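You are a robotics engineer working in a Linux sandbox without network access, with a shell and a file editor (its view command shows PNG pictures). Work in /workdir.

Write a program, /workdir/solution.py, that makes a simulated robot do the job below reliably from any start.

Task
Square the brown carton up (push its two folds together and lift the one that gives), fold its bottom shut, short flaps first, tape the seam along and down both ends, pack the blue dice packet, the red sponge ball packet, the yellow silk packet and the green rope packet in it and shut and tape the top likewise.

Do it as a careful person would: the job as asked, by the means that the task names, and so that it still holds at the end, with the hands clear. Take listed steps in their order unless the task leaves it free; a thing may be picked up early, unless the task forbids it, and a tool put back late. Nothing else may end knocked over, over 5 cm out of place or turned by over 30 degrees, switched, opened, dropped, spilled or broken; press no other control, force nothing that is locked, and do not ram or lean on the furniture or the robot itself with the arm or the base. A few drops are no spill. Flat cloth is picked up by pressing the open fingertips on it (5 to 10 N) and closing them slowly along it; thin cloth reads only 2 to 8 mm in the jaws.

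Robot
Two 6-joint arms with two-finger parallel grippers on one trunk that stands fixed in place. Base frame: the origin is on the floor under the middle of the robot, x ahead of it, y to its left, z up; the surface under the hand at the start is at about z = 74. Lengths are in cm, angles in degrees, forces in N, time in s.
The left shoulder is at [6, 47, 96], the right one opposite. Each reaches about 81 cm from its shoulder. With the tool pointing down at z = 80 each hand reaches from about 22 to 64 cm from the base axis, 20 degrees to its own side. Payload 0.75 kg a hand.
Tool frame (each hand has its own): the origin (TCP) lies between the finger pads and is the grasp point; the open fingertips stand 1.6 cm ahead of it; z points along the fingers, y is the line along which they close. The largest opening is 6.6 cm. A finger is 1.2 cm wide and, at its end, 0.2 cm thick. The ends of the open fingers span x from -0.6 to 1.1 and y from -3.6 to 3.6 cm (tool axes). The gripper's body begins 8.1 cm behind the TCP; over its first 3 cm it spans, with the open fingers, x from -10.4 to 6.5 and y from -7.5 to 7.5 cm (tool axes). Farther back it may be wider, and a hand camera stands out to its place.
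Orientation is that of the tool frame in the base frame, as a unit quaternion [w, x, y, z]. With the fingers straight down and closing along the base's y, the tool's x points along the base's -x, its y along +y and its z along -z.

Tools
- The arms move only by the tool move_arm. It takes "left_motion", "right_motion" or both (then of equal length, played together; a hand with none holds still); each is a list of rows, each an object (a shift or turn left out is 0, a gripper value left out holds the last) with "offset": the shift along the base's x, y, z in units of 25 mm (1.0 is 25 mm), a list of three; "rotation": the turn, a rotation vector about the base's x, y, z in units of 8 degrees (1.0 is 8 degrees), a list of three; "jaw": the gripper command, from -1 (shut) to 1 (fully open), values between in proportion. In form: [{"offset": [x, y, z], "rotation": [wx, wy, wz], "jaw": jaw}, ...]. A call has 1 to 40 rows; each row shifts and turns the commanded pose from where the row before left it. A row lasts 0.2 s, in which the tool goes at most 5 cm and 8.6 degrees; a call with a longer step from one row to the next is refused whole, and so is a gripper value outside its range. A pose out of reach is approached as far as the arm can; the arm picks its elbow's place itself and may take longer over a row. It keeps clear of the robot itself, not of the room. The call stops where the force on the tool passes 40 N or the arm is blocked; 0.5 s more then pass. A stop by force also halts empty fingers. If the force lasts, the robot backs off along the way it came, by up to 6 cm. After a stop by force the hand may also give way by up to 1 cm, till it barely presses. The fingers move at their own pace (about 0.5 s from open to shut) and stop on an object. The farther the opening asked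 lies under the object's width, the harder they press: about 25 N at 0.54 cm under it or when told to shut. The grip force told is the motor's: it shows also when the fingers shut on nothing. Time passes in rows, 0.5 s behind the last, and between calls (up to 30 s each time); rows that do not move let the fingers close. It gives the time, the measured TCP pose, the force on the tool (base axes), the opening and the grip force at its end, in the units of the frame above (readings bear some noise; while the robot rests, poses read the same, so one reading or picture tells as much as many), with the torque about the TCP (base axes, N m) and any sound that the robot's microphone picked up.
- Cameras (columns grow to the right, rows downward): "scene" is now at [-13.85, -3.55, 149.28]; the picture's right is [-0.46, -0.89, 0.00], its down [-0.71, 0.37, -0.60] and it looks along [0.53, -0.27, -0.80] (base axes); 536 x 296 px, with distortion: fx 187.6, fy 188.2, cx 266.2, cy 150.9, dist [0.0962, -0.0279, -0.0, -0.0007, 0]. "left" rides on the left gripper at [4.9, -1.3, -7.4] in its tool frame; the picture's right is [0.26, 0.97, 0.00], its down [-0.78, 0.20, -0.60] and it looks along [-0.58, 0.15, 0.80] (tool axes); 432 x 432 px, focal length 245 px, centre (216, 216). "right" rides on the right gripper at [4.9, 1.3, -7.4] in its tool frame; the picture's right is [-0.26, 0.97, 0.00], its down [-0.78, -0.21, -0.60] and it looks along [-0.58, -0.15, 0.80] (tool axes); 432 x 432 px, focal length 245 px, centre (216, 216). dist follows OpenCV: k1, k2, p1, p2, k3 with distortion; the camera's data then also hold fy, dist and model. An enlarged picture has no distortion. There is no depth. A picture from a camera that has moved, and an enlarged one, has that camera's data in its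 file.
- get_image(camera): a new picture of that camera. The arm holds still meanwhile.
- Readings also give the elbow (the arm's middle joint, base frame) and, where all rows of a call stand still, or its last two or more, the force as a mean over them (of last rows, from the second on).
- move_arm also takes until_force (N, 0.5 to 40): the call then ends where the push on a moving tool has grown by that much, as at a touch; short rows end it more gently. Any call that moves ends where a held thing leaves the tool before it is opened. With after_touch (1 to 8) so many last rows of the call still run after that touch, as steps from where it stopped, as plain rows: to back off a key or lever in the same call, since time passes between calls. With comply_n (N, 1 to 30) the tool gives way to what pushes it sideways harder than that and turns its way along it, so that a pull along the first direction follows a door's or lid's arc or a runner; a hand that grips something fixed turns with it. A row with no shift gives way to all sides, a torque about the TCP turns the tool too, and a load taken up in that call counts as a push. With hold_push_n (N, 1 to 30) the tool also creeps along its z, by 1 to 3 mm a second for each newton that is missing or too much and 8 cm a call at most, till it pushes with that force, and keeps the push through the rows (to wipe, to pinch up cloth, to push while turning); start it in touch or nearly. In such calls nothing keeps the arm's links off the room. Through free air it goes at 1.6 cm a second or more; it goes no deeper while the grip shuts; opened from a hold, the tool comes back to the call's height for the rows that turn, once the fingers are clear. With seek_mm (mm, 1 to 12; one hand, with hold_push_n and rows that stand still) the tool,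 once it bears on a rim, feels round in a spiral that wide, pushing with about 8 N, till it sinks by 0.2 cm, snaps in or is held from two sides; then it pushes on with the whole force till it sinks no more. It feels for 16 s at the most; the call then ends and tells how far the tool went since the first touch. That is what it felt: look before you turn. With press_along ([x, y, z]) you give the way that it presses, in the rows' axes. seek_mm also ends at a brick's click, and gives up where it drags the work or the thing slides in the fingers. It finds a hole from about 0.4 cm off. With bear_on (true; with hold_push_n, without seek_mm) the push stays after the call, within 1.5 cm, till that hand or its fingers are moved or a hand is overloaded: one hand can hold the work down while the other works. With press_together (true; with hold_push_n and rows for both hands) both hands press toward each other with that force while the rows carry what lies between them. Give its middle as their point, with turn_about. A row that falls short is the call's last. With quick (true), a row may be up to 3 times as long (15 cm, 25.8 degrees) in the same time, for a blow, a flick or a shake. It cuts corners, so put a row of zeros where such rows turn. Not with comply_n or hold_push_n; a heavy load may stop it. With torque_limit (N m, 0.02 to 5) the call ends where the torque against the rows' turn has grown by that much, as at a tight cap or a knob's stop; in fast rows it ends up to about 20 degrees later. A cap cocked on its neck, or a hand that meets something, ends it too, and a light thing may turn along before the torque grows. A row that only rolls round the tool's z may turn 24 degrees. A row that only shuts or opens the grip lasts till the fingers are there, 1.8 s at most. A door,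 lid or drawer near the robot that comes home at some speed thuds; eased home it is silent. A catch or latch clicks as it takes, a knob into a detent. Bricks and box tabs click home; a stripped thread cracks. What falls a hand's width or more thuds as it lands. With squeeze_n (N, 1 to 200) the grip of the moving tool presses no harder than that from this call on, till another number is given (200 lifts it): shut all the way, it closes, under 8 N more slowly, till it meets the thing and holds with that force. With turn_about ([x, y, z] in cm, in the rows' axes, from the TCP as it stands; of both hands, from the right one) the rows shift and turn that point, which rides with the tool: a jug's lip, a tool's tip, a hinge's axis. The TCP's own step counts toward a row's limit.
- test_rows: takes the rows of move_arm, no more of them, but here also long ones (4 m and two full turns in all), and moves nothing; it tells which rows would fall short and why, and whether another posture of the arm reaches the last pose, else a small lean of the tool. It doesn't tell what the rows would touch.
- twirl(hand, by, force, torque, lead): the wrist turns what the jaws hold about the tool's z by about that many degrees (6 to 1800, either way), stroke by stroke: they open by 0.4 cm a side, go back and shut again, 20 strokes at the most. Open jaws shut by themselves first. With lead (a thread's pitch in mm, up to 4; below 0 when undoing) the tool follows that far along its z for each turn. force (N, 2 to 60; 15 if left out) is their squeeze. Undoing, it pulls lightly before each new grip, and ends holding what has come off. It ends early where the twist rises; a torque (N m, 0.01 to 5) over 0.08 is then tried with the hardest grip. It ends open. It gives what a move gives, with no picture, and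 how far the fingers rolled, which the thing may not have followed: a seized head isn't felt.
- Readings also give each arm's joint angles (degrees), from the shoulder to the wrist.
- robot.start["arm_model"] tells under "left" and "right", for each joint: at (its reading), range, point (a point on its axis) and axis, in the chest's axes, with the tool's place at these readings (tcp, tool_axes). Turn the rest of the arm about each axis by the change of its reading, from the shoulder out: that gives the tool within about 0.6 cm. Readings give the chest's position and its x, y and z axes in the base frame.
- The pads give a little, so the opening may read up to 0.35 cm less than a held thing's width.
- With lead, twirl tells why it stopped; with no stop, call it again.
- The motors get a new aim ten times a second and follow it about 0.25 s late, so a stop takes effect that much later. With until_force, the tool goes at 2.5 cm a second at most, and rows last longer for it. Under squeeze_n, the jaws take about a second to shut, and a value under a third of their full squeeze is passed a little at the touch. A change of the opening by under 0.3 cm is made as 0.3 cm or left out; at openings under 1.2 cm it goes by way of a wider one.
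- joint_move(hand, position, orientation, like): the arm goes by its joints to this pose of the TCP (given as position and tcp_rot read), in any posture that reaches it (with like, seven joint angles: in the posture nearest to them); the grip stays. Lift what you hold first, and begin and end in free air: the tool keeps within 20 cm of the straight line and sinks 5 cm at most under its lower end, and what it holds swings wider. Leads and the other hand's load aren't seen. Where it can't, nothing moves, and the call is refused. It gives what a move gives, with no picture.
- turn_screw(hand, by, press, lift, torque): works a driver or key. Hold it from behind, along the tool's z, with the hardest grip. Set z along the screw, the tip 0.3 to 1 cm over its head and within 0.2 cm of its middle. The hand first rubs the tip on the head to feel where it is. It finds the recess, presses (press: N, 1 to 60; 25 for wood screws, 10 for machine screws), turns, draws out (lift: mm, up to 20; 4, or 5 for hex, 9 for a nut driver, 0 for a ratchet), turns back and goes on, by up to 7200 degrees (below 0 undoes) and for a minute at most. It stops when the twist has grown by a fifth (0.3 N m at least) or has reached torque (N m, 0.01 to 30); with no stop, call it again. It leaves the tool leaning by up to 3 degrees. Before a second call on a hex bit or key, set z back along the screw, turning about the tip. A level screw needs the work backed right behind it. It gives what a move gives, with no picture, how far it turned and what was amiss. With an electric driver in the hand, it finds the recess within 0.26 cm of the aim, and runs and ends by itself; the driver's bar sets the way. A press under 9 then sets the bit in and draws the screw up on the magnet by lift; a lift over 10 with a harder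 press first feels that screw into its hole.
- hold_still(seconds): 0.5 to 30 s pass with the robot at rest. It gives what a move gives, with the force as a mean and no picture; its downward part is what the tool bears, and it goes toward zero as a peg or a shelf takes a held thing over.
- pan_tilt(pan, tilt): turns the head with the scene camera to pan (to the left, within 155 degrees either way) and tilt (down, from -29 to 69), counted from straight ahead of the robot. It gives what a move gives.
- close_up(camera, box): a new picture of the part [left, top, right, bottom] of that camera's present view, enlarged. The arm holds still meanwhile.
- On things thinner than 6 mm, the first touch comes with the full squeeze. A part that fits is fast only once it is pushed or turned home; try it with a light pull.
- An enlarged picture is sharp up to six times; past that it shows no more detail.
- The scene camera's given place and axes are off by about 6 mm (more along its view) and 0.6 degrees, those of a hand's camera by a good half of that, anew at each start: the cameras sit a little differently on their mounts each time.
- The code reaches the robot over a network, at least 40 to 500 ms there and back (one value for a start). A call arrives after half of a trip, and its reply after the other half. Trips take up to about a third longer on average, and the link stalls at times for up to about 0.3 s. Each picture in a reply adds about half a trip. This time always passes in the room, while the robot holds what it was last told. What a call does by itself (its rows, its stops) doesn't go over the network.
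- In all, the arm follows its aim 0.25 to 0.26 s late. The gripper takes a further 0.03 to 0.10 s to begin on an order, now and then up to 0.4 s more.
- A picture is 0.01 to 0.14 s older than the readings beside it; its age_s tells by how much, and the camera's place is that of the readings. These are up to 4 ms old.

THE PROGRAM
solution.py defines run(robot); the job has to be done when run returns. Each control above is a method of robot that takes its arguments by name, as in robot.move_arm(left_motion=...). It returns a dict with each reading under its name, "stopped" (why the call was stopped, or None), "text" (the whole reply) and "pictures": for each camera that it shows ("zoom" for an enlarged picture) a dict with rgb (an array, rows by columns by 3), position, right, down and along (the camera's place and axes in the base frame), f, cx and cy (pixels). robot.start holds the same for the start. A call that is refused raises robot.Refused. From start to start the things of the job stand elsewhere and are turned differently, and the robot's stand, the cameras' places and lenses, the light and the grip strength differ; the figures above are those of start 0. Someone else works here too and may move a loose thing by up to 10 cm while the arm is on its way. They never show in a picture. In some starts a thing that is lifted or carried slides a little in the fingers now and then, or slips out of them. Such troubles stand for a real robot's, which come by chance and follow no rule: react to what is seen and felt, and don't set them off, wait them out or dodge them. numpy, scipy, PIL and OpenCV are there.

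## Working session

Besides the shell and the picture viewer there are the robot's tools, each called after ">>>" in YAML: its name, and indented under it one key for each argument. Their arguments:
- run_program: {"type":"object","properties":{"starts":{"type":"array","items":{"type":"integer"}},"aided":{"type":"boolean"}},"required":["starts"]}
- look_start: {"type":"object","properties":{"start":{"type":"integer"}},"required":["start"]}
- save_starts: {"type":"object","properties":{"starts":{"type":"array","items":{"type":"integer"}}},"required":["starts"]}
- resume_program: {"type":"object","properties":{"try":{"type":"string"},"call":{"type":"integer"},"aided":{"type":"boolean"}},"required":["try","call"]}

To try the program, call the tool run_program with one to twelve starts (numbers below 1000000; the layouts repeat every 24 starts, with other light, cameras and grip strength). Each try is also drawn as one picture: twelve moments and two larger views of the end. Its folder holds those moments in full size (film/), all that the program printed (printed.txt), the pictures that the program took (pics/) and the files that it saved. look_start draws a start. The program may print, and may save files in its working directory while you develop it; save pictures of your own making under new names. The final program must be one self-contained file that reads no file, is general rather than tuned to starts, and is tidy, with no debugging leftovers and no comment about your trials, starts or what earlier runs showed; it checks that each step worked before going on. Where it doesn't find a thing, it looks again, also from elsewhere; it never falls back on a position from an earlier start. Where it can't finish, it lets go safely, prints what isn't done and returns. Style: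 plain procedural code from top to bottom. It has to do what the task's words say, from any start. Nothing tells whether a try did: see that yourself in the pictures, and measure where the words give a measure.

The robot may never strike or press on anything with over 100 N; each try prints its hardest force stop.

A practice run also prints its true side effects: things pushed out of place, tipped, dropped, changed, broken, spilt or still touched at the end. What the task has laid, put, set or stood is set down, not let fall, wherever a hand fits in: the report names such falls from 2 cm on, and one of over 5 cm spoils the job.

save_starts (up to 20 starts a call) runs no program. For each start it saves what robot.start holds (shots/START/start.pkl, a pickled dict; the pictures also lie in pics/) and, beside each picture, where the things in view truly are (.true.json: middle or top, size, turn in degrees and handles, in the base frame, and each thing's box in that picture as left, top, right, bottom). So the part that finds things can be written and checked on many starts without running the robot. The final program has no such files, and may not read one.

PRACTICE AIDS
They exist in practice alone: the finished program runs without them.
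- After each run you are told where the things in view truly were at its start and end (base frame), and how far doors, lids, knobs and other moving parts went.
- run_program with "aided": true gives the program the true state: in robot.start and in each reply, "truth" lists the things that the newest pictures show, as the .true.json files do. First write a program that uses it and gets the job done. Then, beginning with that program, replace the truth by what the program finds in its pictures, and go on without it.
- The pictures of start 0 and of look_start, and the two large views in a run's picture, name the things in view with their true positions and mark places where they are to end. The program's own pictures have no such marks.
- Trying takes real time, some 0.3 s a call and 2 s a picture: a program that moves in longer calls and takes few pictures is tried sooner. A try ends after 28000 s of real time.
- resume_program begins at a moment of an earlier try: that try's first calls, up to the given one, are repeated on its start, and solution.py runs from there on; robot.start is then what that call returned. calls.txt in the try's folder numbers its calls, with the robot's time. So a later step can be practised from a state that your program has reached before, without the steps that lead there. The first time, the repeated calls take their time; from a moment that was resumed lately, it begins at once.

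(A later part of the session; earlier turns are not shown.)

>>> run_program:
  starts: [1,7,19,18]
  aided: true

```text
start 1: the program ran to its end; ended at 463 s after 217 calls; force stops 0; side effects: none; picture: runs/145_start1/film.png
truly, at the start (base frame, cm): brown carton middle [43.5, -13.8, 74.2], turned -91.0 degrees; blue dice packet middle [52.5, 6.3, 76.0], turned 4.0 degrees; brown carton inside top [39.0, -13.7, 81.8], turned -91.0 degrees; red sponge ball packet middle [46.9, 12.8, 76.5], turned -1.0 degrees; yellow silk packet middle [51.9, 19.4, 75.8], turned 3.0 degrees; green rope packet middle [47.8, 25.6, 76.3], turned -2.0 degrees; brown carton front bottom flap middle [34.6, -13.6, 74.2], turned to 0.0 degrees (shut 90.0, open 0.0); brown carton left bottom flap middle [35.1, -10.1, 74.8], turned to 0.0 degrees (shut 90.0, open 0.0); brown carton left wall middle [43.6, -10.3, 74.8], turned to 2.0 degrees (shut 90.0, open 0.0); brown carton back bottom flap middle [34.4, -28.6, 75.1], turned to 0.0 degrees (shut 90.0, open 0.0); brown carton back wall middle [43.3, -28.8, 75.1], turned to 178.0 degrees (shut 90.0, open 0.0); brown carton front top flap middle [52.4, -13.9, 74.2], turned to 0.0 degrees (shut 90.0, open 0.0); brown carton left top flap middle [52.1, -10.4, 74.8], turned to 0.0 degrees (shut 90.0, open 0.0); brown carton back top flap middle [52.2, -28.9, 75.1], turned to 0.0 degrees (shut 90.0, open 0.0); stock tray middle [49.9, 15.8, 74.6], turned 1.0 degrees; red tape gun middle [54.1, -47.1, 76.9], turned 3.0 degrees
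truly, at the end (base frame, cm): brown carton middle [33.4, -16.7, 86.6], turned -86.0 degrees; blue dice packet middle [52.5, 6.3, 76.0], turned 4.0 degrees; brown carton inside top [41.1, -16.2, 91.1], turned -86.0 degrees; red sponge ball packet middle [46.9, 12.8, 76.5], turned -1.0 degrees; yellow silk packet middle [51.9, 19.4, 75.8], turned 3.0 degrees; green rope packet middle [47.8, 25.6, 76.3], turned -2.0 degrees; brown carton right bottom flap middle [41.8, -24.5, 93.5], turned to 55.8 degrees (shut 90.0, open 0.0); brown carton right wall middle [41.8, -27.7, 86.6], turned to 87.5 degrees (shut 90.0, open 0.0); brown carton front bottom flap middle [33.5, -16.7, 95.5], turned to 0.4 degrees (shut 90.0, open 0.0); brown carton right top flap middle [41.8, -27.7, 78.2], turned to -0.0 degrees (shut 90.0, open 0.0); red tape gun middle [54.3, -49.8, 76.9], turned 18.0 degrees; brown carton back bottom flap middle [48.7, -16.4, 95.5], turned to 0.9 degrees (shut 90.0, open 0.0); brown carton front top flap middle [33.5, -16.7, 77.8], turned to 1.3 degrees (shut 90.0, open 0.0); brown carton back wall middle [48.8, -16.4, 86.6], turned to 92.5 degrees (shut 90.0, open 0.0); brown carton left bottom flap middle [40.5, -8.4, 93.7], turned to 51.0 degrees (shut 90.0, open 0.0)
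truly, parts that move: brown carton front bottom flap turns from 90 (shut) to 0 (open) degrees: 0 at the start, -1.9 to 0.5 on the way, 0.4 at the end; brown carton left bottom flap turns from 90 (shut) to 0 (open) degrees: 0 at the start, 0 to 93.4 on the way, 51 at the end; brown carton left wall turns from 90 (shut) to 0 (open) degrees: 2 at the start, 2 to 135 on the way, 87.5 at the end; brown carton back bottom flap turns from 90 (shut) to 0 (open) degrees: 0 at the start, -1.7 to 0.9 on the way, 0.9 at the end; brown carton back wall turns from 90 (shut) to 0 (open) degrees: 178 at the start, 45 to 178 on the way, 92.5 at the end; brown carton front top flap turns from 90 (shut) to 0 (open) degrees: 0 at the start, 0 to 1.4 on the way, 1.3 at the end; brown carton left top flap turns from 90 (shut) to 0 (open) degrees: 0 at the start, 0 to 0 on the way, 0 at the end; brown carton back top flap turns from 90 (shut) to 0 (open) degrees: 0 at the start, -2.2 to 2.1 on the way, -0.4 at the end

start 7: the program ran to its end; ended at 473 s after 229 calls; force stops 1, the hardest at 40 N; side effects: none; picture: runs/145_start7/film.png
truly, at the start (base frame, cm): brown carton middle [43.0, -17.0, 74.2], turned -90.0 degrees; blue dice packet middle [58.5, 12.1, 76.0], turned 92.0 degrees; brown carton inside top [38.5, -17.0, 81.8], turned -90.0 degrees; red sponge ball packet middle [51.8, 6.7, 76.5], turned 87.0 degrees; yellow silk packet middle [45.3, 11.9, 75.8], turned 91.0 degrees; green rope packet middle [39.0, 8.1, 76.3], turned 86.0 degrees; stock tray middle [48.9, 9.8, 74.6], turned 89.0 degrees; brown carton front bottom flap middle [34.1, -17.0, 74.2], turned to 0.0 degrees (shut 90.0, open 0.0); brown carton left bottom flap middle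 [34.5, -13.5, 74.8], turned to 0.0 degrees (shut 90.0, open 0.0); brown carton back bottom flap middle [34.1, -32.0, 75.1], turned to 0.0 degrees (shut 90.0, open 0.0); brown carton left wall middle [43.0, -13.5, 74.8], turned to 2.0 degrees (shut 90.0, open 0.0); brown carton back wall middle [43.0, -32.0, 75.1], turned to 178.0 degrees (shut 90.0, open 0.0); brown carton left top flap middle [51.5, -13.5, 74.8], turned to 0.0 degrees (shut 90.0, open 0.0); brown carton front top flap middle [51.9, -17.0, 74.2], turned to 0.0 degrees (shut 90.0, open 0.0); brown carton back top flap middle [51.9, -32.0, 75.1], turned to 0.0 degrees (shut 90.0, open 0.0)
truly, at the end (base frame, cm): brown carton middle [33.2, -18.0, 86.6], turned -86.0 degrees; blue dice packet middle [58.5, 12.1, 76.0], turned 92.0 degrees; brown carton inside top [40.9, -17.5, 91.1], turned -86.0 degrees; red sponge ball packet middle [51.8, 6.7, 76.5], turned 87.0 degrees; yellow silk packet middle [45.4, 12.0, 75.8], turned 90.0 degrees; green rope packet middle [38.9, 8.1, 76.3], turned 85.0 degrees; brown carton right bottom flap middle [41.5, -25.9, 93.7], turned to 50.6 degrees (shut 90.0, open 0.0); brown carton right wall middle [41.6, -28.9, 86.6], turned to 88.5 degrees (shut 90.0, open 0.0); brown carton front bottom flap middle [33.2, -18.0, 95.5], turned to -0.7 degrees (shut 90.0, open 0.0); brown carton right top flap middle [41.6, -28.9, 78.2], turned to 0.5 degrees (shut 90.0, open 0.0); red tape gun middle [51.0, -53.0, 76.9], turned 10.0 degrees; brown carton back bottom flap middle [48.5, -17.4, 95.5], turned to 0.6 degrees (shut 90.0, open 0.0); brown carton front top flap middle [33.3, -18.0, 77.8], turned to 1.5 degrees (shut 90.0, open 0.0); brown carton back wall middle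 [48.6, -17.4, 86.6], turned to 91.5 degrees (shut 90.0, open 0.0); brown carton left bottom flap middle [40.3, -9.6, 93.6], turned to 53.7 degrees (shut 90.0, open 0.0)
truly, parts that move: brown carton front bottom flap turns from 90 (shut) to 0 (open) degrees: 0 at the start, -2 to 1.1 on the way, -0.7 at the end; brown carton left bottom flap turns from 90 (shut) to 0 (open) degrees: 0 at the start, 0 to 105 on the way, 53.7 at the end; brown carton back bottom flap turns from 90 (shut) to 0 (open) degrees: 0 at the start, -10.5 to 0.6 on the way, 0.6 at the end; brown carton left wall turns from 90 (shut) to 0 (open) degrees: 2 at the start, 2 to 135 on the way, 88.5 at the end; brown carton back wall turns from 90 (shut) to 0 (open) degrees: 178 at the start, 45 to 178 on the way, 91.5 at the end; brown carton left top flap turns from 90 (shut) to 0 (open) degrees: 0 at the start, -0.2 to 0 on the way, -0.2 at the end; brown carton front top flap turns from 90 (shut) to 0 (open) degrees: 0 at the start, -0.1 to 2.9 on the way, 1.5 at the end; brown carton back top flap turns from 90 (shut) to 0 (open) degrees: 0 at the start, 0 to 0.8 on the way, 0.8 at the end

start 19: the program ran to its end; ended at 534 s after 256 calls; force stops 0; side effects: none; picture: runs/145_start19/film.png
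truly, at the start (base frame, cm): blue dice packet middle [39.4, 4.4, 76.0], turned 0.0 degrees; brown carton inside top [40.4, -22.9, 81.8], turned -111.0 degrees; red sponge ball packet middle [34.2, 11.1, 76.5], turned -5.0 degrees; yellow silk packet middle [39.5, 17.5, 75.8], turned -1.0 degrees; green rope packet middle [35.8, 23.8, 76.3], turned -6.0 degrees; brown carton left wall middle [45.8, -21.2, 74.8], turned to 2.0 degrees (shut 90.0, open 0.0); brown carton left top flap middle [53.8, -24.3, 74.8], turned to 0.0 degrees (shut 90.0, open 0.0); brown carton front top flap middle [52.8, -27.7, 74.2], turned to 0.0 degrees (shut 90.0, open 0.0); brown carton back wall middle [39.1, -38.5, 75.1], turned to 178.0 degrees (shut 90.0, open 0.0); brown carton left bottom flap middle [37.9, -18.2, 74.8], turned to 0.0 degrees (shut 90.0, open 0.0); brown carton front bottom flap middle [36.3, -21.3, 74.2], turned to 0.0 degrees (shut 90.0, open 0.0); brown carton back top flap middle [47.4, -41.7, 75.1], turned to 0.0 degrees (shut 90.0, open 0.0); brown carton back bottom flap middle [30.9, -35.3, 75.1], turned to 0.0 degrees (shut 90.0, open 0.0); stock tray middle [37.3, 14.0, 74.6], turned -3.0 degrees; red tape gun middle [51.3, -58.0, 76.9], turned 11.0 degrees; carton leaflet middle [79.9, -16.7, 87.3], turned -84.0 degrees
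truly, at the end (base frame, cm): brown carton middle [33.0, -17.1, 86.6], turned -85.0 degrees; blue dice packet middle [39.4, 4.4, 76.0], turned 0.0 degrees; brown carton inside top [40.6, -16.4, 91.1], turned -85.0 degrees; red sponge ball packet middle [34.2, 11.1, 76.5], turned -5.0 degrees; yellow silk packet middle [39.5, 17.5, 75.8], turned -1.0 degrees; green rope packet middle [35.8, 23.8, 76.3], turned -6.0 degrees; brown carton right bottom flap middle [41.5, -24.8, 93.5], turned to 55.9 degrees (shut 90.0, open 0.0); brown carton right wall middle [41.7, -27.9, 86.6], turned to 87.2 degrees (shut 90.0, open 0.0); brown carton front bottom flap middle [33.0, -17.1, 95.5], turned to 0.1 degrees (shut 90.0, open 0.0); brown carton right top flap middle [41.6, -27.9, 78.2], turned to -0.0 degrees (shut 90.0, open 0.0); red tape gun middle [51.3, -58.0, 76.9], turned 11.0 degrees; brown carton back bottom flap middle [48.3, -16.4, 95.5], turned to 0.4 degrees (shut 90.0, open 0.0); brown carton front top flap middle [33.1, -17.1, 77.8], turned to 1.5 degrees (shut 90.0, open 0.0); brown carton back wall middle [48.3, -16.4, 86.6], turned to 92.8 degrees (shut 90.0, open 0.0); brown carton left bottom flap middle [39.8, -8.6, 93.7], turned to 50.6 degrees (shut 90.0, open 0.0)
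truly, parts that move: brown carton left wall turns from 90 (shut) to 0 (open) degrees: 2 at the start, 2 to 135 on the way, 87.2 at the end; brown carton left top flap turns from 90 (shut) to 0 (open) degrees: 0 at the start, 0 to 0 on the way, 0 at the end; brown carton front top flap turns from 90 (shut) to 0 (open) degrees: 0 at the start, -0.2 to 1.6 on the way, 1.5 at the end; brown carton back wall turns from 90 (shut) to 0 (open) degrees: 178 at the start, 45 to 178 on the way, 92.8 at the end; brown carton left bottom flap turns from 90 (shut) to 0 (open) degrees: 0 at the start, 0 to 94.4 on the way, 50.6 at the end; brown carton front bottom flap turns from 90 (shut) to 0 (open) degrees: 0 at the start, -2 to 0.5 on the way, 0.1 at the end; brown carton back top flap turns from 90 (shut) to 0 (open) degrees: 0 at the start, -1.5 to 1.6 on the way, -0.4 at the end; brown carton back bottom flap turns from 90 (shut) to 0 (open) degrees: 0 at the start, -3.8 to 0.4 on the way, 0.4 at the end

start 18: the program ran to its end; ended at 438 s after 232 calls; force stops 0; side effects: none; picture: runs/145_start18/film.png
truly, at the start (base frame, cm): brown carton middle [44.0, -9.2, 74.2], turned -97.0 degrees; blue dice packet middle [58.9, 25.4, 76.0], turned 105.0 degrees; brown carton inside top [39.6, -8.6, 81.8], turned -97.0 degrees; red sponge ball packet middle [53.7, 18.7, 76.5], turned 100.0 degrees; yellow silk packet middle [46.2, 22.1, 75.8], turned 104.0 degrees; green rope packet middle [41.0, 16.9, 76.3], turned 99.0 degrees; stock tray middle [50.1, 20.9, 74.6], turned 102.0 degrees; brown carton front bottom flap middle [35.2, -8.1, 74.2], turned to 0.0 degrees (shut 90.0, open 0.0); brown carton left bottom flap middle [36.0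, -4.7, 74.8], turned to 0.0 degrees (shut 90.0, open 0.0); brown carton back bottom flap middle [33.4, -23.0, 75.1], turned to 0.0 degrees (shut 90.0, open 0.0); brown carton left wall middle [44.4, -5.7, 74.8], turned to 2.0 degrees (shut 90.0, open 0.0); brown carton back wall middle [42.2, -24.1, 75.1], turned to 178.0 degrees (shut 90.0, open 0.0); brown carton left top flap middle [52.9, -6.7, 74.8], turned to 0.0 degrees (shut 90.0, open 0.0); brown carton front top flap middle [52.8, -10.2, 74.2], turned to 0.0 degrees (shut 90.0, open 0.0); brown carton back top flap middle [51.1, -25.1, 75.1], turned to 0.0 degrees (shut 90.0, open 0.0); red t-shirt middle [64.4, 47.6, 79.0], its own corners (two of the hem, then the upper outer ends) [[60.1, 37.8, 74.6], [61.9, 41.0, 74.5], [68.4, 38.0, 77.4], [66.9, 38.0, 74.8]], the middle of its top edge [66.6, 53.4, 82.3], 12% lying open
truly, at the end (base frame, cm): brown carton middle [33.4, -17.8, 86.6], turned -86.0 degrees; blue dice packet middle [58.9, 25.4, 76.0], turned 105.0 degrees; brown carton inside top [41.0, -17.3, 91.1], turned -86.0 degrees; red sponge ball packet middle [53.7, 18.7, 76.5], turned 100.0 degrees; yellow silk packet middle [46.2, 22.1, 75.8], turned 104.0 degrees; green rope packet middle [41.0, 16.9, 76.3], turned 99.0 degrees; brown carton right bottom flap middle [41.6, -25.8, 93.9], turned to 48.1 degrees (shut 90.0, open 0.0); brown carton right wall middle [41.7, -28.6, 86.6], turned to 88.9 degrees (shut 90.0, open 0.0); brown carton front bottom flap middle [33.3, -17.8, 95.5], turned to -0.4 degrees (shut 90.0, open 0.0); red tape gun middle [48.5, -44.7, 76.9], turned 23.0 degrees; brown carton right top flap middle [41.7, -28.6, 78.2], turned to -0.0 degrees (shut 90.0, open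 0.0); brown carton back bottom flap middle [48.7, -17.1, 95.5], turned to 0.5 degrees (shut 90.0, open 0.0); brown carton front top flap middle [33.4, -17.8, 77.8], turned to 1.3 degrees (shut 90.0, open 0.0); brown carton back wall middle [48.7, -17.1, 86.6], turned to 91.1 degrees (shut 90.0, open 0.0); brown carton left bottom flap middle [40.5, -9.1, 93.9], turned to 48.5 degrees (shut 90.0, open 0.0); red t-shirt middle [64.4, 47.6, 79.0], its own corners (two of the hem, then the upper outer ends) [[60.1, 37.8, 74.6], [61.9, 41.0, 74.5], [68.4, 38.0, 77.4], [66.9, 38.0, 74.8]], the middle of its top edge [66.6, 53.4, 82.3], 12% lying open
truly, parts that move: brown carton front bottom flap turns from 90 (shut) to 0 (open) degrees: 0 at the start, -2 to 0.3 on the way, -0.4 at the end; brown carton left bottom flap turns from 90 (shut) to 0 (open) degrees: 0 at the start, 0 to 96.2 on the way, 48.5 at the end; brown carton back bottom flap turns from 90 (shut) to 0 (open) degrees: 0 at the start, -4 to 0.5 on the way, 0.5 at the end; brown carton left wall turns from 90 (shut) to 0 (open) degrees: 2 at the start, 2 to 135 on the way, 88.9 at the end; brown carton back wall turns from 90 (shut) to 0 (open) degrees: 178 at the start, 45 to 178 on the way, 91.1 at the end; brown carton left top flap turns from 90 (shut) to 0 (open) degrees: 0 at the start, 0 to 0 on the way, 0 at the end; brown carton front top flap turns from 90 (shut) to 0 (open) degrees: 0 at the start, -0.2 to 3.3 on the way, 1.3 at the end; brown carton back top flap turns from 90 (shut) to 0 (open) degrees: 0 at the start, 0 to 0.4 on the way, 0.4 at the end
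```

```bash
cd /workdir && python3 dev/sm.py 145 | grep -v "held thing left\|: {\|tuck2.*MOVED" | cut -c1-230 | head -60; wc -l src/*.py
```

```text
== 145_start1 square:87 stand:143 short:158
   short [176] box [39.2 -21.6 91.6] -114 fit 0.52 err [1.9 -1.7] 15 skew 9/-9 [1 -2 1 0] [0 0 0 0]
== 145_start7 square:67 stand:123 short:138
   square [113] STOP row 5 (left hand): at 40 N call move
== 145_start18 square:87 stand:160 short:175
== 145_start19 square:68 stand:184 short:199
  376 src/10_base.py
  207 src/20_see.py
  135 src/25_seebox.py
  111 src/30_calibrate.py
  238 src/50_flat.py
  375 src/60_box.py
  368 src/70_tape.py
  244 src/80_pack.py
   53 src/90_run.py
 2107 total
```

```bash
cd /workdir && cat src/60_box.py
```

```text
# ---------------------------------------------------------------- handling the box

# Headings of the box's length: across the robot for the short flaps and for packing, away from it for the rest.
ACROSS, AWAY = -86.0, -10.0
BOX_HALF = vec(11.4, 7.8)


def box_axes():
    """The middle of the box's rim, the direction of its length and the one across it."""
    u = heading(S['box']['yaw'])
    return S['box']['rim'], u, np.cross(Z, u)


def upright():
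    return S['box']['rim'][2] < RIM_UPRIGHT + 3


def work_place(yaw):
    """Where the box stands clear of the tray and as near as can be to the middle of both hands' reach."""
    def cost(p):
        faults = [2.5 - clearance(S['tray'], p, yaw, BOX_HALF),
                  S['edge'] - outline(p, yaw, (-11.4, 11.4), (-7.8, 7.8))[:, 0].min()]
        return np.maximum(faults, 0).sum() + 0.05 * norm(p - vec(41, -16, 0))

    return min((vec(x, y, 0) for x in np.arange(39, 44, 0.5) for y in np.arange(-26, -15, 0.5)), key=cost)


def cramp(p, R):
    """Above 0 where a pose of the right hand strains its arm, or comes too near to the box or the robot's stand."""
    flaps = S['box']['flaps'][2:]
    body = p + block((-10.4, -2, 6.5), (-7.5, 0, 7.5), (-8.1, -11)) @ R.T
    low = body[body[:, 2] < S['box']['rim'][2] + 1 + 7.5 * cosd(np.abs(flaps).min())]
    room = clearance(np.vstack([low, p + block((0,), (-5, 5), (-4,)) @ R.T]), S['box']['rim'], S['box']['yaw'],
                     BOX_HALF + vec(0, 7.4 * sind(np.clip(-flaps.min(), 0, 35))))
    return max(0, strain('right', p, R)) + 2 * max(0, -room) + max(0, 15.5 - body[:, 0].min())


def roomiest(poses):
    """Which of some poses of the right hand is the least cramped, and how cramped even that one is."""
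    faults = [max(cramp(p + d, R) for d in block((-0.7, 0.7), (-0.7, 0.7), (0,))) for p, R in poses]
    k = int(np.argmin([fault + 1 + R[2, 2] for fault, (_, R) in zip(faults, poses)]))
    return k, faults[k]


def drag(top, *places):
    """Presses the right fingertips on the top of a thing and drags it through some places."""
    axes = [tilted(heading(a), tilt) for a in range(-30, 196, 15) for tilt in (0, 12, 24, 36)]
    R = axes[roomiest([tool_at(top, R) for R in axes])[0]]
    press = {'hold_push_n': 10, 'press_along': [0, 0, -1]}
    travel(right=tool_at(level(top, 100), R) + (2.5,))
    come_down(right=tool_at(top + Z * 3, R), point=TIPS)
    move(right=aim('right'), still=20, **press)
    DBG('on top', at=top)
    for a, b in zip((top,) + places, places):
        shift(right=(b - a) * FLAT, step=0.8, **press)
    park('right')


def raise_tube():
    """Takes the lying tube by its upper bottom flap and stands it on its top flaps."""
    middle, u, w = box_axes()
    skew = S['box']['skew']
    middle, goal = level(middle, TABLE + 7.85), work_place(ACROSS)
    flap = u * 7.65 * sind(skew) - w * 10.8 + Z * (15.3 * cosd(skew) - 7.65)

    def hold(angle, along, lift=2.5):
        t = angle / 90
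        B = rot(Z, wrap(ACROSS - S['box']['yaw']) * t ** 3) @ rot(-u, angle)
        place = middle + (goal - middle) * vec(t, t ** 3, 0)
        place[2] = TABLE + 12.45 * sind(angle) + 7.85 * cosd(angle) + lift * min(1, 2 * t)
        return place + B @ (flap + u * along), B @ rot(-u, max(0, 22 - angle)) @ pointing(w, u)

    along = min(np.arange(-6, 3.1), key=lambda k: abs(k) / 4 + max(0, *[strain('right', *hold(a, k)) + 1 for a in (0, 90)]))
    p, R = hold(0, along)
    travel(right=[(p + Z * 18 - w * 3, hold(60, along)[1], 6.6), (p - w * 5.5 + Z * 4, R)])
    follow(right=[(p - w * k + Z * k * 0.37, R) for k in (5, 4, 2, 0)], step=1, still=1)
    jaws('right', 0, 5)
    move(right=[hold(a, along) for a in range(10, 91, 10)], step=1.5, turn=5)
    DBG('up')
    follow(right=[hold(90, along, lift) for lift in (2.5, 2.5, 1.3, 0.2)], mask=FLAT, step=0.6, still=1)
    DBG('down')
    jaws('right', 4)
    shift(right=Z * 6)
    park('right')
    return dict(S['box'], rim=level(goal, RIM_UPSIDE_DOWN), yaw=ACROSS, lying=False)


def stand_up():
    for _ in range(3):
        S['box'] = insist('the opened carton', likeliest_box, raise_tube(), S['box'])
        if not S['box']['lying']:
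            return
    raise Trouble('the carton does not stay on its end')


def move_box(goal, goal_yaw, lift, true_up=0.0):
    """Takes the standing box by its right-hand long flap to a place and a heading, and slides that side on by true_up."""
    rim, u, w = box_axes()
    turn = wrap(goal_yaw - S['box']['yaw'])
    flare = np.clip(-S['box']['flaps'][3], 0, 30)
    out, up = (Z * cosd(a) - w * sind(a) for a in (flare, min(flare, 15)))
    hinge = -heading(S['box']['yaw'] + 90 - S['box']['skew']) * 7.65

    def held(t, height, side):
        B = rot(Z, turn * t)
        return rim + (goal - rim) * FLAT * t + B @ (hinge + up * 6.2) + Z * height, B @ pointing(-up, u * side)

    side = easiest('right', (-1, 1), lambda k: [held(t, 0, k) for t in np.linspace(0, 1, 7)])

    def hold(t, height):
        return held(t, height, side)

    R = hold(0, 0)[1]
    travel(right=(rim + hinge + out * 11.2 + Z * 4, R, 6))
    follow(right=[(rim + hinge + out * (6.2 + k), R) for k in (5, 4, 1.5, 0)], step=1, still=1)
    jaws('right', 0, 4)
    if lift:
        follow(right=[hold(t, lift) for t in (0, 0.25, 0.5, 0.75, 1, 1)] + [hold(1, lift / 2), hold(1, 0)],
               mask=FLAT, step=1, turn=5)
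        DBG('carried')
    if true_up:
        shift(right=heading(goal_yaw) * true_up + Z * 0.4, step=0.4, still=2)
        DBG('trued')
    jaws('right', 4)
    relax('right')
    shift(right=rot(Z, turn) @ out * 5 + Z * 2)
    park('right')
    S['box'].update(rim=level(goal, rim[2]), yaw=goal_yaw)
    see_box()


def squeeze_corners():
    """Bends a standing tube that has sprung back past square, with its two sharp corners between the open jaws."""
    rim, u, _ = box_axes()
    diagonal = u * 11.2 + heading(S['box']['yaw'] + 90 - S['box']['skew']) * 7.65
    d, half = unit(diagonal), norm(diagonal)

    def at(h, reach, option):
        return tool_at(rim - Z * 3 - d * SIDE[h] * reach, tilted(d * SIDE[h], *option)) + (3,)

    options = [(tilt, roll) for tilt in (55, 50, 60, 65) for roll in (0, 180)]
    options = {h: easiest(h, options, lambda option: [at(h, k, option) for k in (7.4, half + 3)]) for h in HANDS}
    DBG('squeeze', options)
    travel(**{h: raised(at(h, half + 4, options[h]), 14) for h in HANDS})
    come_down(**{h: at(h, half + 2, options[h]) for h in HANDS}, point=TIPS)
    follow(**{h: [at(h, k, options[h]) for k in np.linspace(half, 7.4, 8)] for h in HANDS}, point=TIPS, step=0.6)
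    call('hold_still', seconds=20)
    DBG('squeezed')
    move(**{h: at(h, half + 3, options[h]) for h in HANDS}, step=0.4)
    park(*HANDS)
    S['box']['skew'] = 3.0
    see_box()


def place_box(yaw):
    """Brings the box to the work place at a heading, and trues it up while its walls are still loose."""
    goal = work_place(yaw)
    for _ in range(5):
        box = S['box']
        loose = not upright() and box['flaps'][0] < 45
        if norm((goal - box['rim']) * FLAT) > 2 or abs(wrap(yaw - box['yaw'])) > 6:
            move_box(goal, yaw, 0.3 if S['packed'] else 3)
        elif loose and box['skew'] > 4:
            squeeze_corners()
        else:
            return


def push_short_flaps():
    """Folds both short flaps in at once, so that the box stays put."""
    rim, u, w = box_axes()

    def at(h, tilt, angle, radius, off=0.3):
        n = SIDE[h] * heading(S['box']['yaw'] - S['box']['skew'] * np.interp(angle, (16, 48), (1, 0)))
        spot = rim - Z * 0.3 - u * SIDE[h] * 11.2 + rot(np.cross(Z, n), angle) @ (Z * radius - n * off)
        return tool_at(spot, tilted(n, tilt), finger_front(0) if angle > 50 else finger_back(0)) + (6,)

    tilts = {h: easiest(h, range(41, 54, 2), lambda t: [at(h, t, 112, 4.2)]) for h in HANDS}
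    travel(**{h: at(h, tilts[h], 0, 13, 3) for h in HANDS})
    come_down(**{h: at(h, tilts[h], 0, 5.7, 1.8) for h in HANDS})
    DBG('short', tilts)
    for angles in ((0, 8, 16), (26, 37, 48), (60, 72, 84), (98, 112)):
        follow(**{h: [at(h, tilts[h], a, np.interp(a, (0, 60, 90), (5.7, 4.6, 4.2))) for a in angles] for h in HANDS},
               point=TIPS, step=0.7, turn=3)
        DBG(angles[-1])
    shift(left=Z * 6, right=Z * 6, step=1.5)
    shift(left=Z * 6 - u * 8, right=Z * 8 + u * 5)
    park(*HANDS)
    S['box']['flaps'][:2] = 62
    see_box(0, 1)


def fold_short_flaps():
    for _ in range(3):
        place_box(ACROSS)
        push_short_flaps()
        if min(S['box']['flaps'][:2]) > 40:
            return
    raise Trouble('the short flaps do not stay folded')


def tuck(end):
    """Bends a short flap far down between the jaws, so that it springs back no higher than level."""
    rim, u, w = box_axes()
    packed = bool(S['packed'])

    def at(inside, height, jaw):
        return tool_at(rim + u * end * (11.2 - inside) + Z * height, tilted(w, 10)) + (jaw,)

    travel(right=at(1.5, 10, 6.6))
    come_down(right=at(1.5, 3, 6.6), point=TIPS)
    follow(right=[at(1.5, z, 6.6) for z in (0, -2.5, -3.6)], point=TIPS, step=0.8)
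    DBG('in')
    move(right=(aim('right')[0] + u * end * 1.2, aim('right')[1], 1), step=0.3, still=6, squeeze_n=10 if packed else 200)
    DBG('tucked')
    if packed:
        call('hold_still', seconds=20)
        DBG('held')
    move(right=(aim('right')[0] - u * end * 2.5, aim('right')[1], 6), step=0.8, still=1, squeeze_n=200)
    DBG('open')
    shift(right=Z * 14, step=1.5)
    S['box']['flaps'][0 if end > 0 else 1] = 86 if packed else 96


def tuck_short_flaps():
    for attempt in range(4):
        place_box(AWAY)
        ends = [end for end, angle in zip((1, -1), S['box']['flaps']) if angle < 70 or attempt == 0]
        if not ends:
            return
        for end in ends:
            tuck(end)
        park('right')
        see_box(0, 1)
    raise Trouble('the short flaps spring back too far')


def hold_top(along, aside, opening, push):
    """Presses the left fingertips on the folded long flaps and leaves them there."""
    rim, u, w = box_axes()
    spot = rim + u * along + w * aside

    def at(height, tilt):
        place = spot + Z * (height + 0.2) + w * max(0, height - 2.5) * (not aside)
        return tool_at(place, tilted(heading(-75 if aside else -64), tilt), finger_front(0)) + (opening,)

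    tilt = easiest('left', range(50, 65, 2), lambda t: [at(2, t)])
    travel(left=at(9, tilt))
    follow(left=[at(z, tilt) for z in (7, 6, 5, 4, 3, 2, 1, 0.3)], point=TIPS, gain=0.6, step=0.6)
    bear_down('left', push)
    S['box']['flaps'][:] = 90
    S['busy'].add('left')


def leave_top():
    let_up('left')
    park('left')
    S['busy'].discard('left')


def push_long_flaps():
    """Folds both long flaps in and leaves the left hand holding them down.

    The empty box would tip, so its flaps are pushed at once. The packed one would slide, so one hand stays it.
    """
    rim, u, w = box_axes()
    axes = {'left': tilted(heading(-78), 52), 'right': tilted(w, 48)}

    def at(h, inside, height):
        return tool_at(rim + u + w * SIDE[h] * (7.6 - inside) + Z * (height + 0.2), axes[h]) + (0,)

    def lead(**ways):
        follow(**{h: [at(h, *p) for p in points] for h, points in ways.items()}, point=TIPS, gain=0.6, step=0.7)
        DBG([w[-1] for w in ways.values()])

    flare = dict(zip(HANDS, np.maximum(0, -S['box']['flaps'][2:])))
    out = {h: -2.5 - 7.4 * sind(flare[h]) for h in HANDS}
    under = {h: [(out[h], min(2, 7.4 * cosd(flare[h]) - 2.7))] * 2 for h in HANDS}
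    rise = [(-4.3, 1.4), (-3.7, 2.3), (-3, 3.1), (-2.1, 3.7), (-1.1, 4.1), (-0.2, 4.5)]
    fold = [(0, 5), (0.8, 5), (1.6, 5), (2.4, 4.9), (3.1, 4.5), (3.7, 3.8), (4.2, 3), (4.5, 2), (4.5, 1), (4.5, 0.2), (4.5, -0.3)]
    travel(**{h: at(h, out[h] - 1.5, 11) for h in HANDS})
    come_down(**{h: at(h, out[h], 5) for h in HANDS}, point=TIPS)
    if upright() or max(flare.values()) > 20:
        lead(left=under['left'] + [(-4.4, 0.5), (-2.5, -0.3), (-1.3, -0.8), (-0.6, -0.8)],
             right=under['right'] + [(-5.4, 1.2)] + rise[:3])
        lead(right=rise[3:] + fold[1:])
        lead(left=[(-2.5, -0.3), (-3.8, 0.8)] + rise[1:] + fold[1:])
    else:
        lead(**{h: [(-1, 5)] + fold for h in HANDS})
    shift(left=Z * 4 + w * 1.5, step=1)
    shift(left=Z * 4)
    hold_top(-4.5, 0, 6.6, 18)
    DBG('held')
    shift(right=Z * 4 - w, step=1)
    shift(right=Z * 6 - w * 8)
    park('right')


def fold_long_flaps():
    for _ in range(3):
        push_long_flaps()
        shut, ajar = find_box(S['box']), find_box(dict(S['box'], flaps=vec(90, 90, 50, 50)), (2, 3))
        box = ajar if not shut or ajar and ajar['fit'] > shut['fit'] + 0.05 else shut
        if box and min(box['flaps'][2:]) > 80 and norm(box['rim'] - S['box']['rim']) < 3.5:
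            S['box'] = box
            return
        leave_top()
        S['box']['flaps'][2:] = 50
        see_box(0, 1, 2, 3)
    raise Trouble('the long flaps do not lie flat')


def turn_over():
    """Lifts the box between the open fingertips of both hands and turns it the right way up."""
    rim, u, w = box_axes()
    middle = level(rim, TABLE + 10.8)
    lag = {h: np.zeros(3) for h in HANDS}
    twist = {h: np.eye(3) for h in HANDS}
    landed = {h: -np.inf for h in HANDS}

    def at(h, roll, tilt, height, off=0.0):
        return tool_at(middle + Z * height + w * SIDE[h] * (7.85 + off), tilted(-w * SIDE[h], tilt, roll * SIDE[h])) + (6.6,)

    def carry(*points):
        """Both hands have to stay on one axis and square to the walls, or the box slips."""
        for roll, tilt, height in points:
            goals, before = {h: at(h, roll, tilt, max(height, landed[h])) for h in HANDS}, {h: pose(h)[0] for h in HANDS}
            move(**{h: (g[0] + lag[h], twist[h] @ g[1]) for h, g in goals.items()}, step=1, turn=6, still=1,
                 hold_push_n=9, press_together=True)
            for h, g in goals.items():
                p, R = pose(h)
                miss = g[0] - p
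                if height < 0 and miss[2] < -0.7 and before[h][2] - p[2] < 0.25:
                    landed[h] = max(height, landed[h])
                miss[2] *= height >= 0
                lag[h] = np.clip(lag[h] + 0.7 * (miss - w * (miss @ w)), -5, 5)
                twist[h] = turned(0.6 * rotvec(g[1] @ R.T)) @ twist[h]
            DBG_FLIP((roll, tilt, height), goals)
        DBG(points[-1])

    travel(**{h: at(h, 180, 55, 17, 5) for h in HANDS})
    come_down(8, **{h: at(h, 180, 55, 0, 1.8) for h in HANDS}, point=TIPS)
    shift(left=-w * 2.3, right=w * 2.3, step=0.5, still=2)
    lag.update({h: aim(h)[0] - at(h, 180, 55, 0)[0] for h in HANDS})
    carry(*[(180, 55, 0)] * 3)
    carry((180, 64, 2.5), (180, 74, 5), (180, 83, 7.5), (180, 90, 9), (180, 90, 9))
    carry(*[(roll, 90, 9) for roll in range(200, 361, 20)])
    carry((0, 83, 6), (0, 74, 2), (0, 67, 0), *[(0, 63 - 2 * k, -1 - 0.75 * k) for k in range(5)])
    shift(left=w * 5, right=-w * 5, step=0.7)
    shift(left=w * 3 + Z * 16, right=Z * 16 - w * 3, step=2)
    park(*HANDS)
    S['box'].update(rim=level(rim, RIM_UPRIGHT), flaps=np.zeros(4), skew=0.0, strip=False)
    see_box()


def spread_long_flaps():
    """Bends both long flaps outward at once, to let a hand into the box."""
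    rim, u, w = box_axes()
    axes = {'left': tilted(heading(-80), 40), 'right': tilted(w, 42)}

    def at(h, angle, above=0.1):
        edge = rim + w * SIDE[h] * (7.65 + 7.4 * sind(angle)) + Z * (7.4 * cosd(angle) + above)
        return tool_at(edge, axes[h], finger_front(3)) + (0,)

    travel(**{h: at(h, -8, 6) for h in HANDS})
    come_down(3, **{h: at(h, -8, 0.7) for h in HANDS}, point=TIPS)
    follow(**{h: [at(h, a) for a in np.linspace(0, 58, 8)] for h in HANDS}, gain=0.6, step=0.7)
    DBG('spread')
    relax(*HANDS)
    shift(left=Z * 7, right=Z * 7, step=1.5)
    park(*HANDS)
    S['box']['flaps'][2:] = -33
    see_box(2, 3)
```

```bash
cd /workdir && for s in 1 7 19 18; do echo == $s; grep -n "" runs/145_start$s/log.txt | sed -n '1,400p' | grep -v "#### ck" | grep -i "squeez\|stand \|short \|STOP" | cut -c1-200 | head -24; done; cat dev/sm.py
```

```text
== 1
21:[129] squeezed [0.4, 4.7] t=224.3 | l p[43.4 -3.1 75.6] e[4.7 3.2 0.6] a4.1 F[ 7.  11.6 10.1] g0.0 | r p[ 40.1 -41.8  78.2] e[ 0.2 -4.7 -0.7] a4.2 F[ -3.5 -26.2  -5.1] g1.46
34:[158] squeeze [{'left': (55, 0), 'right': (55, 0)}] t=319.3 | l p[ 27.4  49.2 105.2] e[ 0.4 -0.8  1.2] a1.4 F[ 1.9  0.4 -0.4] g6.6 | r p[ 27.5 -49.8 104.1] e[0.5 0.2 0.1] a0.9 F[ 8.5 -0.9  3.4] g6.
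36:[172] squeezed  t=368.7 | l p[36.3 -8.8 89.9] e[ 0.2 -0.4  0.3] a1.2 F[-3.3  3.3  2.4] g3.02 | r p[ 46.1 -22.   90.1] e[ 0.2 -0.3 -1. ] a1.4 F[ 8.4  0.5 -3.9] g2.94
44:[202] short [{'left': 41, 'right': 41}] t=439.3 | l p[39.9 -2.6 98.2] e[ 0.5 -0.4 -0.3] a2.3 F[ 9.7 -9.4  1.9] g6.01 | r p[ 42.1 -30.8  98.1] e[ 0.4 -0.2  0.3] a0.7 F[ 1.7 -0.2  4.6] g5.95
== 7
17:[110] squeezed [0.3, 4.4] t=169.9 | l p[41.  -4.7 74.9] e[3.  2.2 0.5] a2.1 F[-5.5 20.3 12.6] g0.0 | r p[ 40.7 -43.7  77.9] e[ 0.7 -4.4 -0.4] a2.7 F[  7.  -26.   -4.5] g1.66
21:[113]   STOP row 5 (left hand):  at 40 N  call move
34:[157] squeeze [{'left': (50, 0), 'right': (55, 0)}] t=289.8 | l p[ 26.7  48.9 105.2] e[-0.3 -1.1  1.2] a1.9 F[ 0.  -0.8 -0.3] g6.58 | r p[ 27.4 -49.3 103.9] e[ 0.4  0.7 -0.1] a0.4 F[ 6.  -0.8  2.3]
36:[166]   STOP row 3 (right hand): the held thing left the tool; the commanded pose is now the call move
37:[167] squeezed  t=332.5 | l p[34.3 -4.2 89.9] e[-0.  0. -0.] a0.1 F[-1.6  3.1 -0.4] g2.99 | r p[ 47.3 -27.9  89.8] e[ 0. -0. -0.] a0.2 F[-1.  -0.8  0.1] g3.02
40:[171] squeeze [{'left': (55, 0), 'right': (55, 0)}] t=343.4 | l p[ 26.8  49.5 104.6] e[-0.2 -0.5  0.6] a1.0 F[-5.5 -1.6 -7.2] g6.58 | r p[ 27.2 -49.8 104.5] e[0.2 0.2 0.5] a1.7 F[6.6 0.3 4.7] g6.6
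42:[185] squeezed  t=390.1 | l p[36.3 -8.3 89.7] e[ 0.5  0.5 -0. ] a1.1 F[-2.9 10.   5.8] g3.02 | r p[ 45.2 -24.4  89.8] e[ 1.1 -2.  -0.5] a2.4 F[ 8.2 -5.8 -3.3] g3.02
49:[214] short [{'left': 41, 'right': 41}] t=452.4 | l p[39.3 -2.9 98.2] e[ 0.3 -0.1  0.6] a1.0 F[ 2.3 -2.3  6.1] g5.98 | r p[ 41.5 -31.2  98.1] e[ 0.1 -0.3  0.7] a1.0 F[ 0.6 -0.1  4.1] g6.01
== 19
21:[170] squeezed [0.3, 4.1] t=302.8 | l p[39.9 -7.2 75.6] e[3.4 2.1 0.5] a2.4 F[9.7 1.7 9.8] g0.0 | r p[ 38.2 -46.3  78.5] e[ 0.4 -4.1 -0.2] a4.3 F[  6.6 -25.3  -3. ] g1.76
34:[199] squeeze [{'left': (55, 0), 'right': (55, 0)}] t=396.9 | l p[ 27.3  49.5 105.1] e[ 0.3 -0.5  1.1] a1.6 F[1.9 0.  1.2] g6.59 | r p[ 27.3 -49.8 104.3] e[0.3 0.2 0.3] a1.3 F[ 7.5 -0.2  2.6] g6.59
36:[213] squeezed  t=446.1 | l p[36.3 -9.  89.7] e[0.3 0.1 0.2] a0.9 F[-4.6 11.2  6. ] g3.02 | r p[ 46.8 -24.3  90. ] e[ 1.1 -2.1 -1. ] a2.2 F[10.3 -5.2 -2. ] g3.02
42:[241] short [{'left': 41, 'right': 41}] t=509.9 | l p[39.7 -3.1 98.3] e[ 0.3 -0.5  0.9] a1.4 F[ 1.2 -2.   4.6] g5.98 | r p[ 42.2 -31.2  98.2] e[ 0.4 -0.2  0.3] a0.4 F[ 0.8 -1.3  4.1] g6.01
== 18
22:[145] squeezed [1.6, 4.4] t=221.1 | l p[42.   4.6 74.4] e[2.7 2.1 0.5] a1.5 F[ 5.3  8.2 11.5] g0.0 | r p[ 38.8 -34.9  77.6] e[ 0.7 -4.4 -1. ] a4.7 F[ -3.3 -25.6  -4.3] g1.59
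35:[175] squeeze [{'left': (55, 0), 'right': (55, 0)}] t=311.2 | l p[ 27.4  49.7 104.7] e[ 0.4 -0.3  0.7] a0.9 F[ 1.2  0.4 -0.1] g6.6 | r p[ 27.6 -49.8 104.3] e[0.6 0.2 0.3] a1.5 F[ 7.4 -1.2  3.5] g6.
37:[189] squeezed  t=358.6 | l p[35.7 -8.4 89.6] e[ 0.2  0.1 -0. ] a0.8 F[-3.3  9.6  5.1] g3.02 | r p[ 46.1 -23.5  89.9] e[ 1.3 -1.9 -1. ] a1.5 F[11.2 -4.6 -3.6] g3.11
43:[217] short [{'left': 41, 'right': 41}] t=417.6 | l p[39.  -3.  98.1] e[ 0.6 -0.2  0.8] a0.9 F[ 2.1 -1.7  5.6] g6.0 | r p[ 41.7 -31.1  98.1] e[ 0.5 -0.2  0.4] a0.9 F[ 1.6 -0.3  5.8] g6.0
import sys,re,glob,os
# compact summary of the anomalies in runs
pat=sys.argv[1] if len(sys.argv)>1 else sorted(glob.glob('/workdir/runs/*'))[-1].split('/')[-1][:3]
for d in sorted(glob.glob(f'/workdir/runs/{pat}*'),key=lambda d:(d.split('/')[-1][:3],int(d.split('start')[-1]))):
    if not os.path.exists(d+'/log.txt'): print(d,'no log'); continue
    out=[]; stage=''; count={}
    def flush():
        many={k:v for k,v in count.items() if v>{'flat':2,'push_folds':1,'box':{'square':1,'stand':1,'short':2,'tuck':2,'long':2,'tape':4,'flip':1,'flare':1,'pack':2,'short2':2,'tuck2':2,'long2':2,'tape2':4}.get(stage,1),'sees':16,'wall':2,'gun':3}.get(k,99)}
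        if many: out.append(f'{stage}: {many}')
        count.clear()
    for l in open(d+'/log.txt'):
        l=re.sub(' +',' ',l.strip()).replace('[ ','['); m=re.match(r'\[(\d+)\] (.*)',l)
        if not m: continue
        n,t=m.groups(); k=t.split()[0] if t.split() else ''
        if t.startswith('#### ck'): flush(); stage=t.split()[2]; last=n; continue
        if ' sees ' in t: k='sees'
        if t.startswith('gun near'): k='gun near'
        count[k]=count.get(k,0)+1
        bad=k in('STOP','TROUBLE','MOVED','!!') or 'NOT FOUND' in t or 'gun moved' in t or 'TILT' in t or ('heard' in t and 'snap' not in t and not (stage=='flip' and 'thud' in t)) or (k=='push_folds' and 'None' in t)
        e=re.search(r'short by ([\d.]+) cm and ([\d.]+)',t)
        if e and (float(e[1])>2.5 or float(e[2])>5): bad=True
        e=re.search(r'err \[(\S+) (\S+) ?\] (-?\d+)',t)
        if e and (max(abs(float(e[1])),abs(float(e[2])))>1.6 or abs(int(e[3]))>5): bad=True
        if k=='is_taped': count.setdefault('T',0); out.append(f"{stage} {t[9:].replace(' ','').replace('True','T').replace('False','F')}") if (t.endswith('False') and (not t.startswith('is_taped (-1') or count.get('wall',0)>1)) else None
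        if k=='cal' and float(t.split()[-1])>0.4: bad=True
        if bad: out.append(f'{stage} [{n}] {t[:135]}')
    flush()
    ends=re.findall(r'\[(\d+)\] #### ck (\w+)',open(d+'/log.txt').read())
    print('==',d.split('/')[-1],' '.join(f'{b}:{a}' for a,b in ends if len(sys.argv)>2 or b in('square','stand','short','long','tape','flip','pack','short2','long2','tape2','end')))
    seen=set()
    for o in out:
        key=re.sub(r'[-\d.]+','',o)
        if key in seen and 'box' not in o: continue
        seen.add(key); print('  ',o)
    pr=open(d+'/printed.txt').read().strip() if os.path.exists(d+'/printed.txt') else ''
    if 'Traceback' in pr or 'Stopped' in pr: print('   PRINTED',pr[-400:])
```

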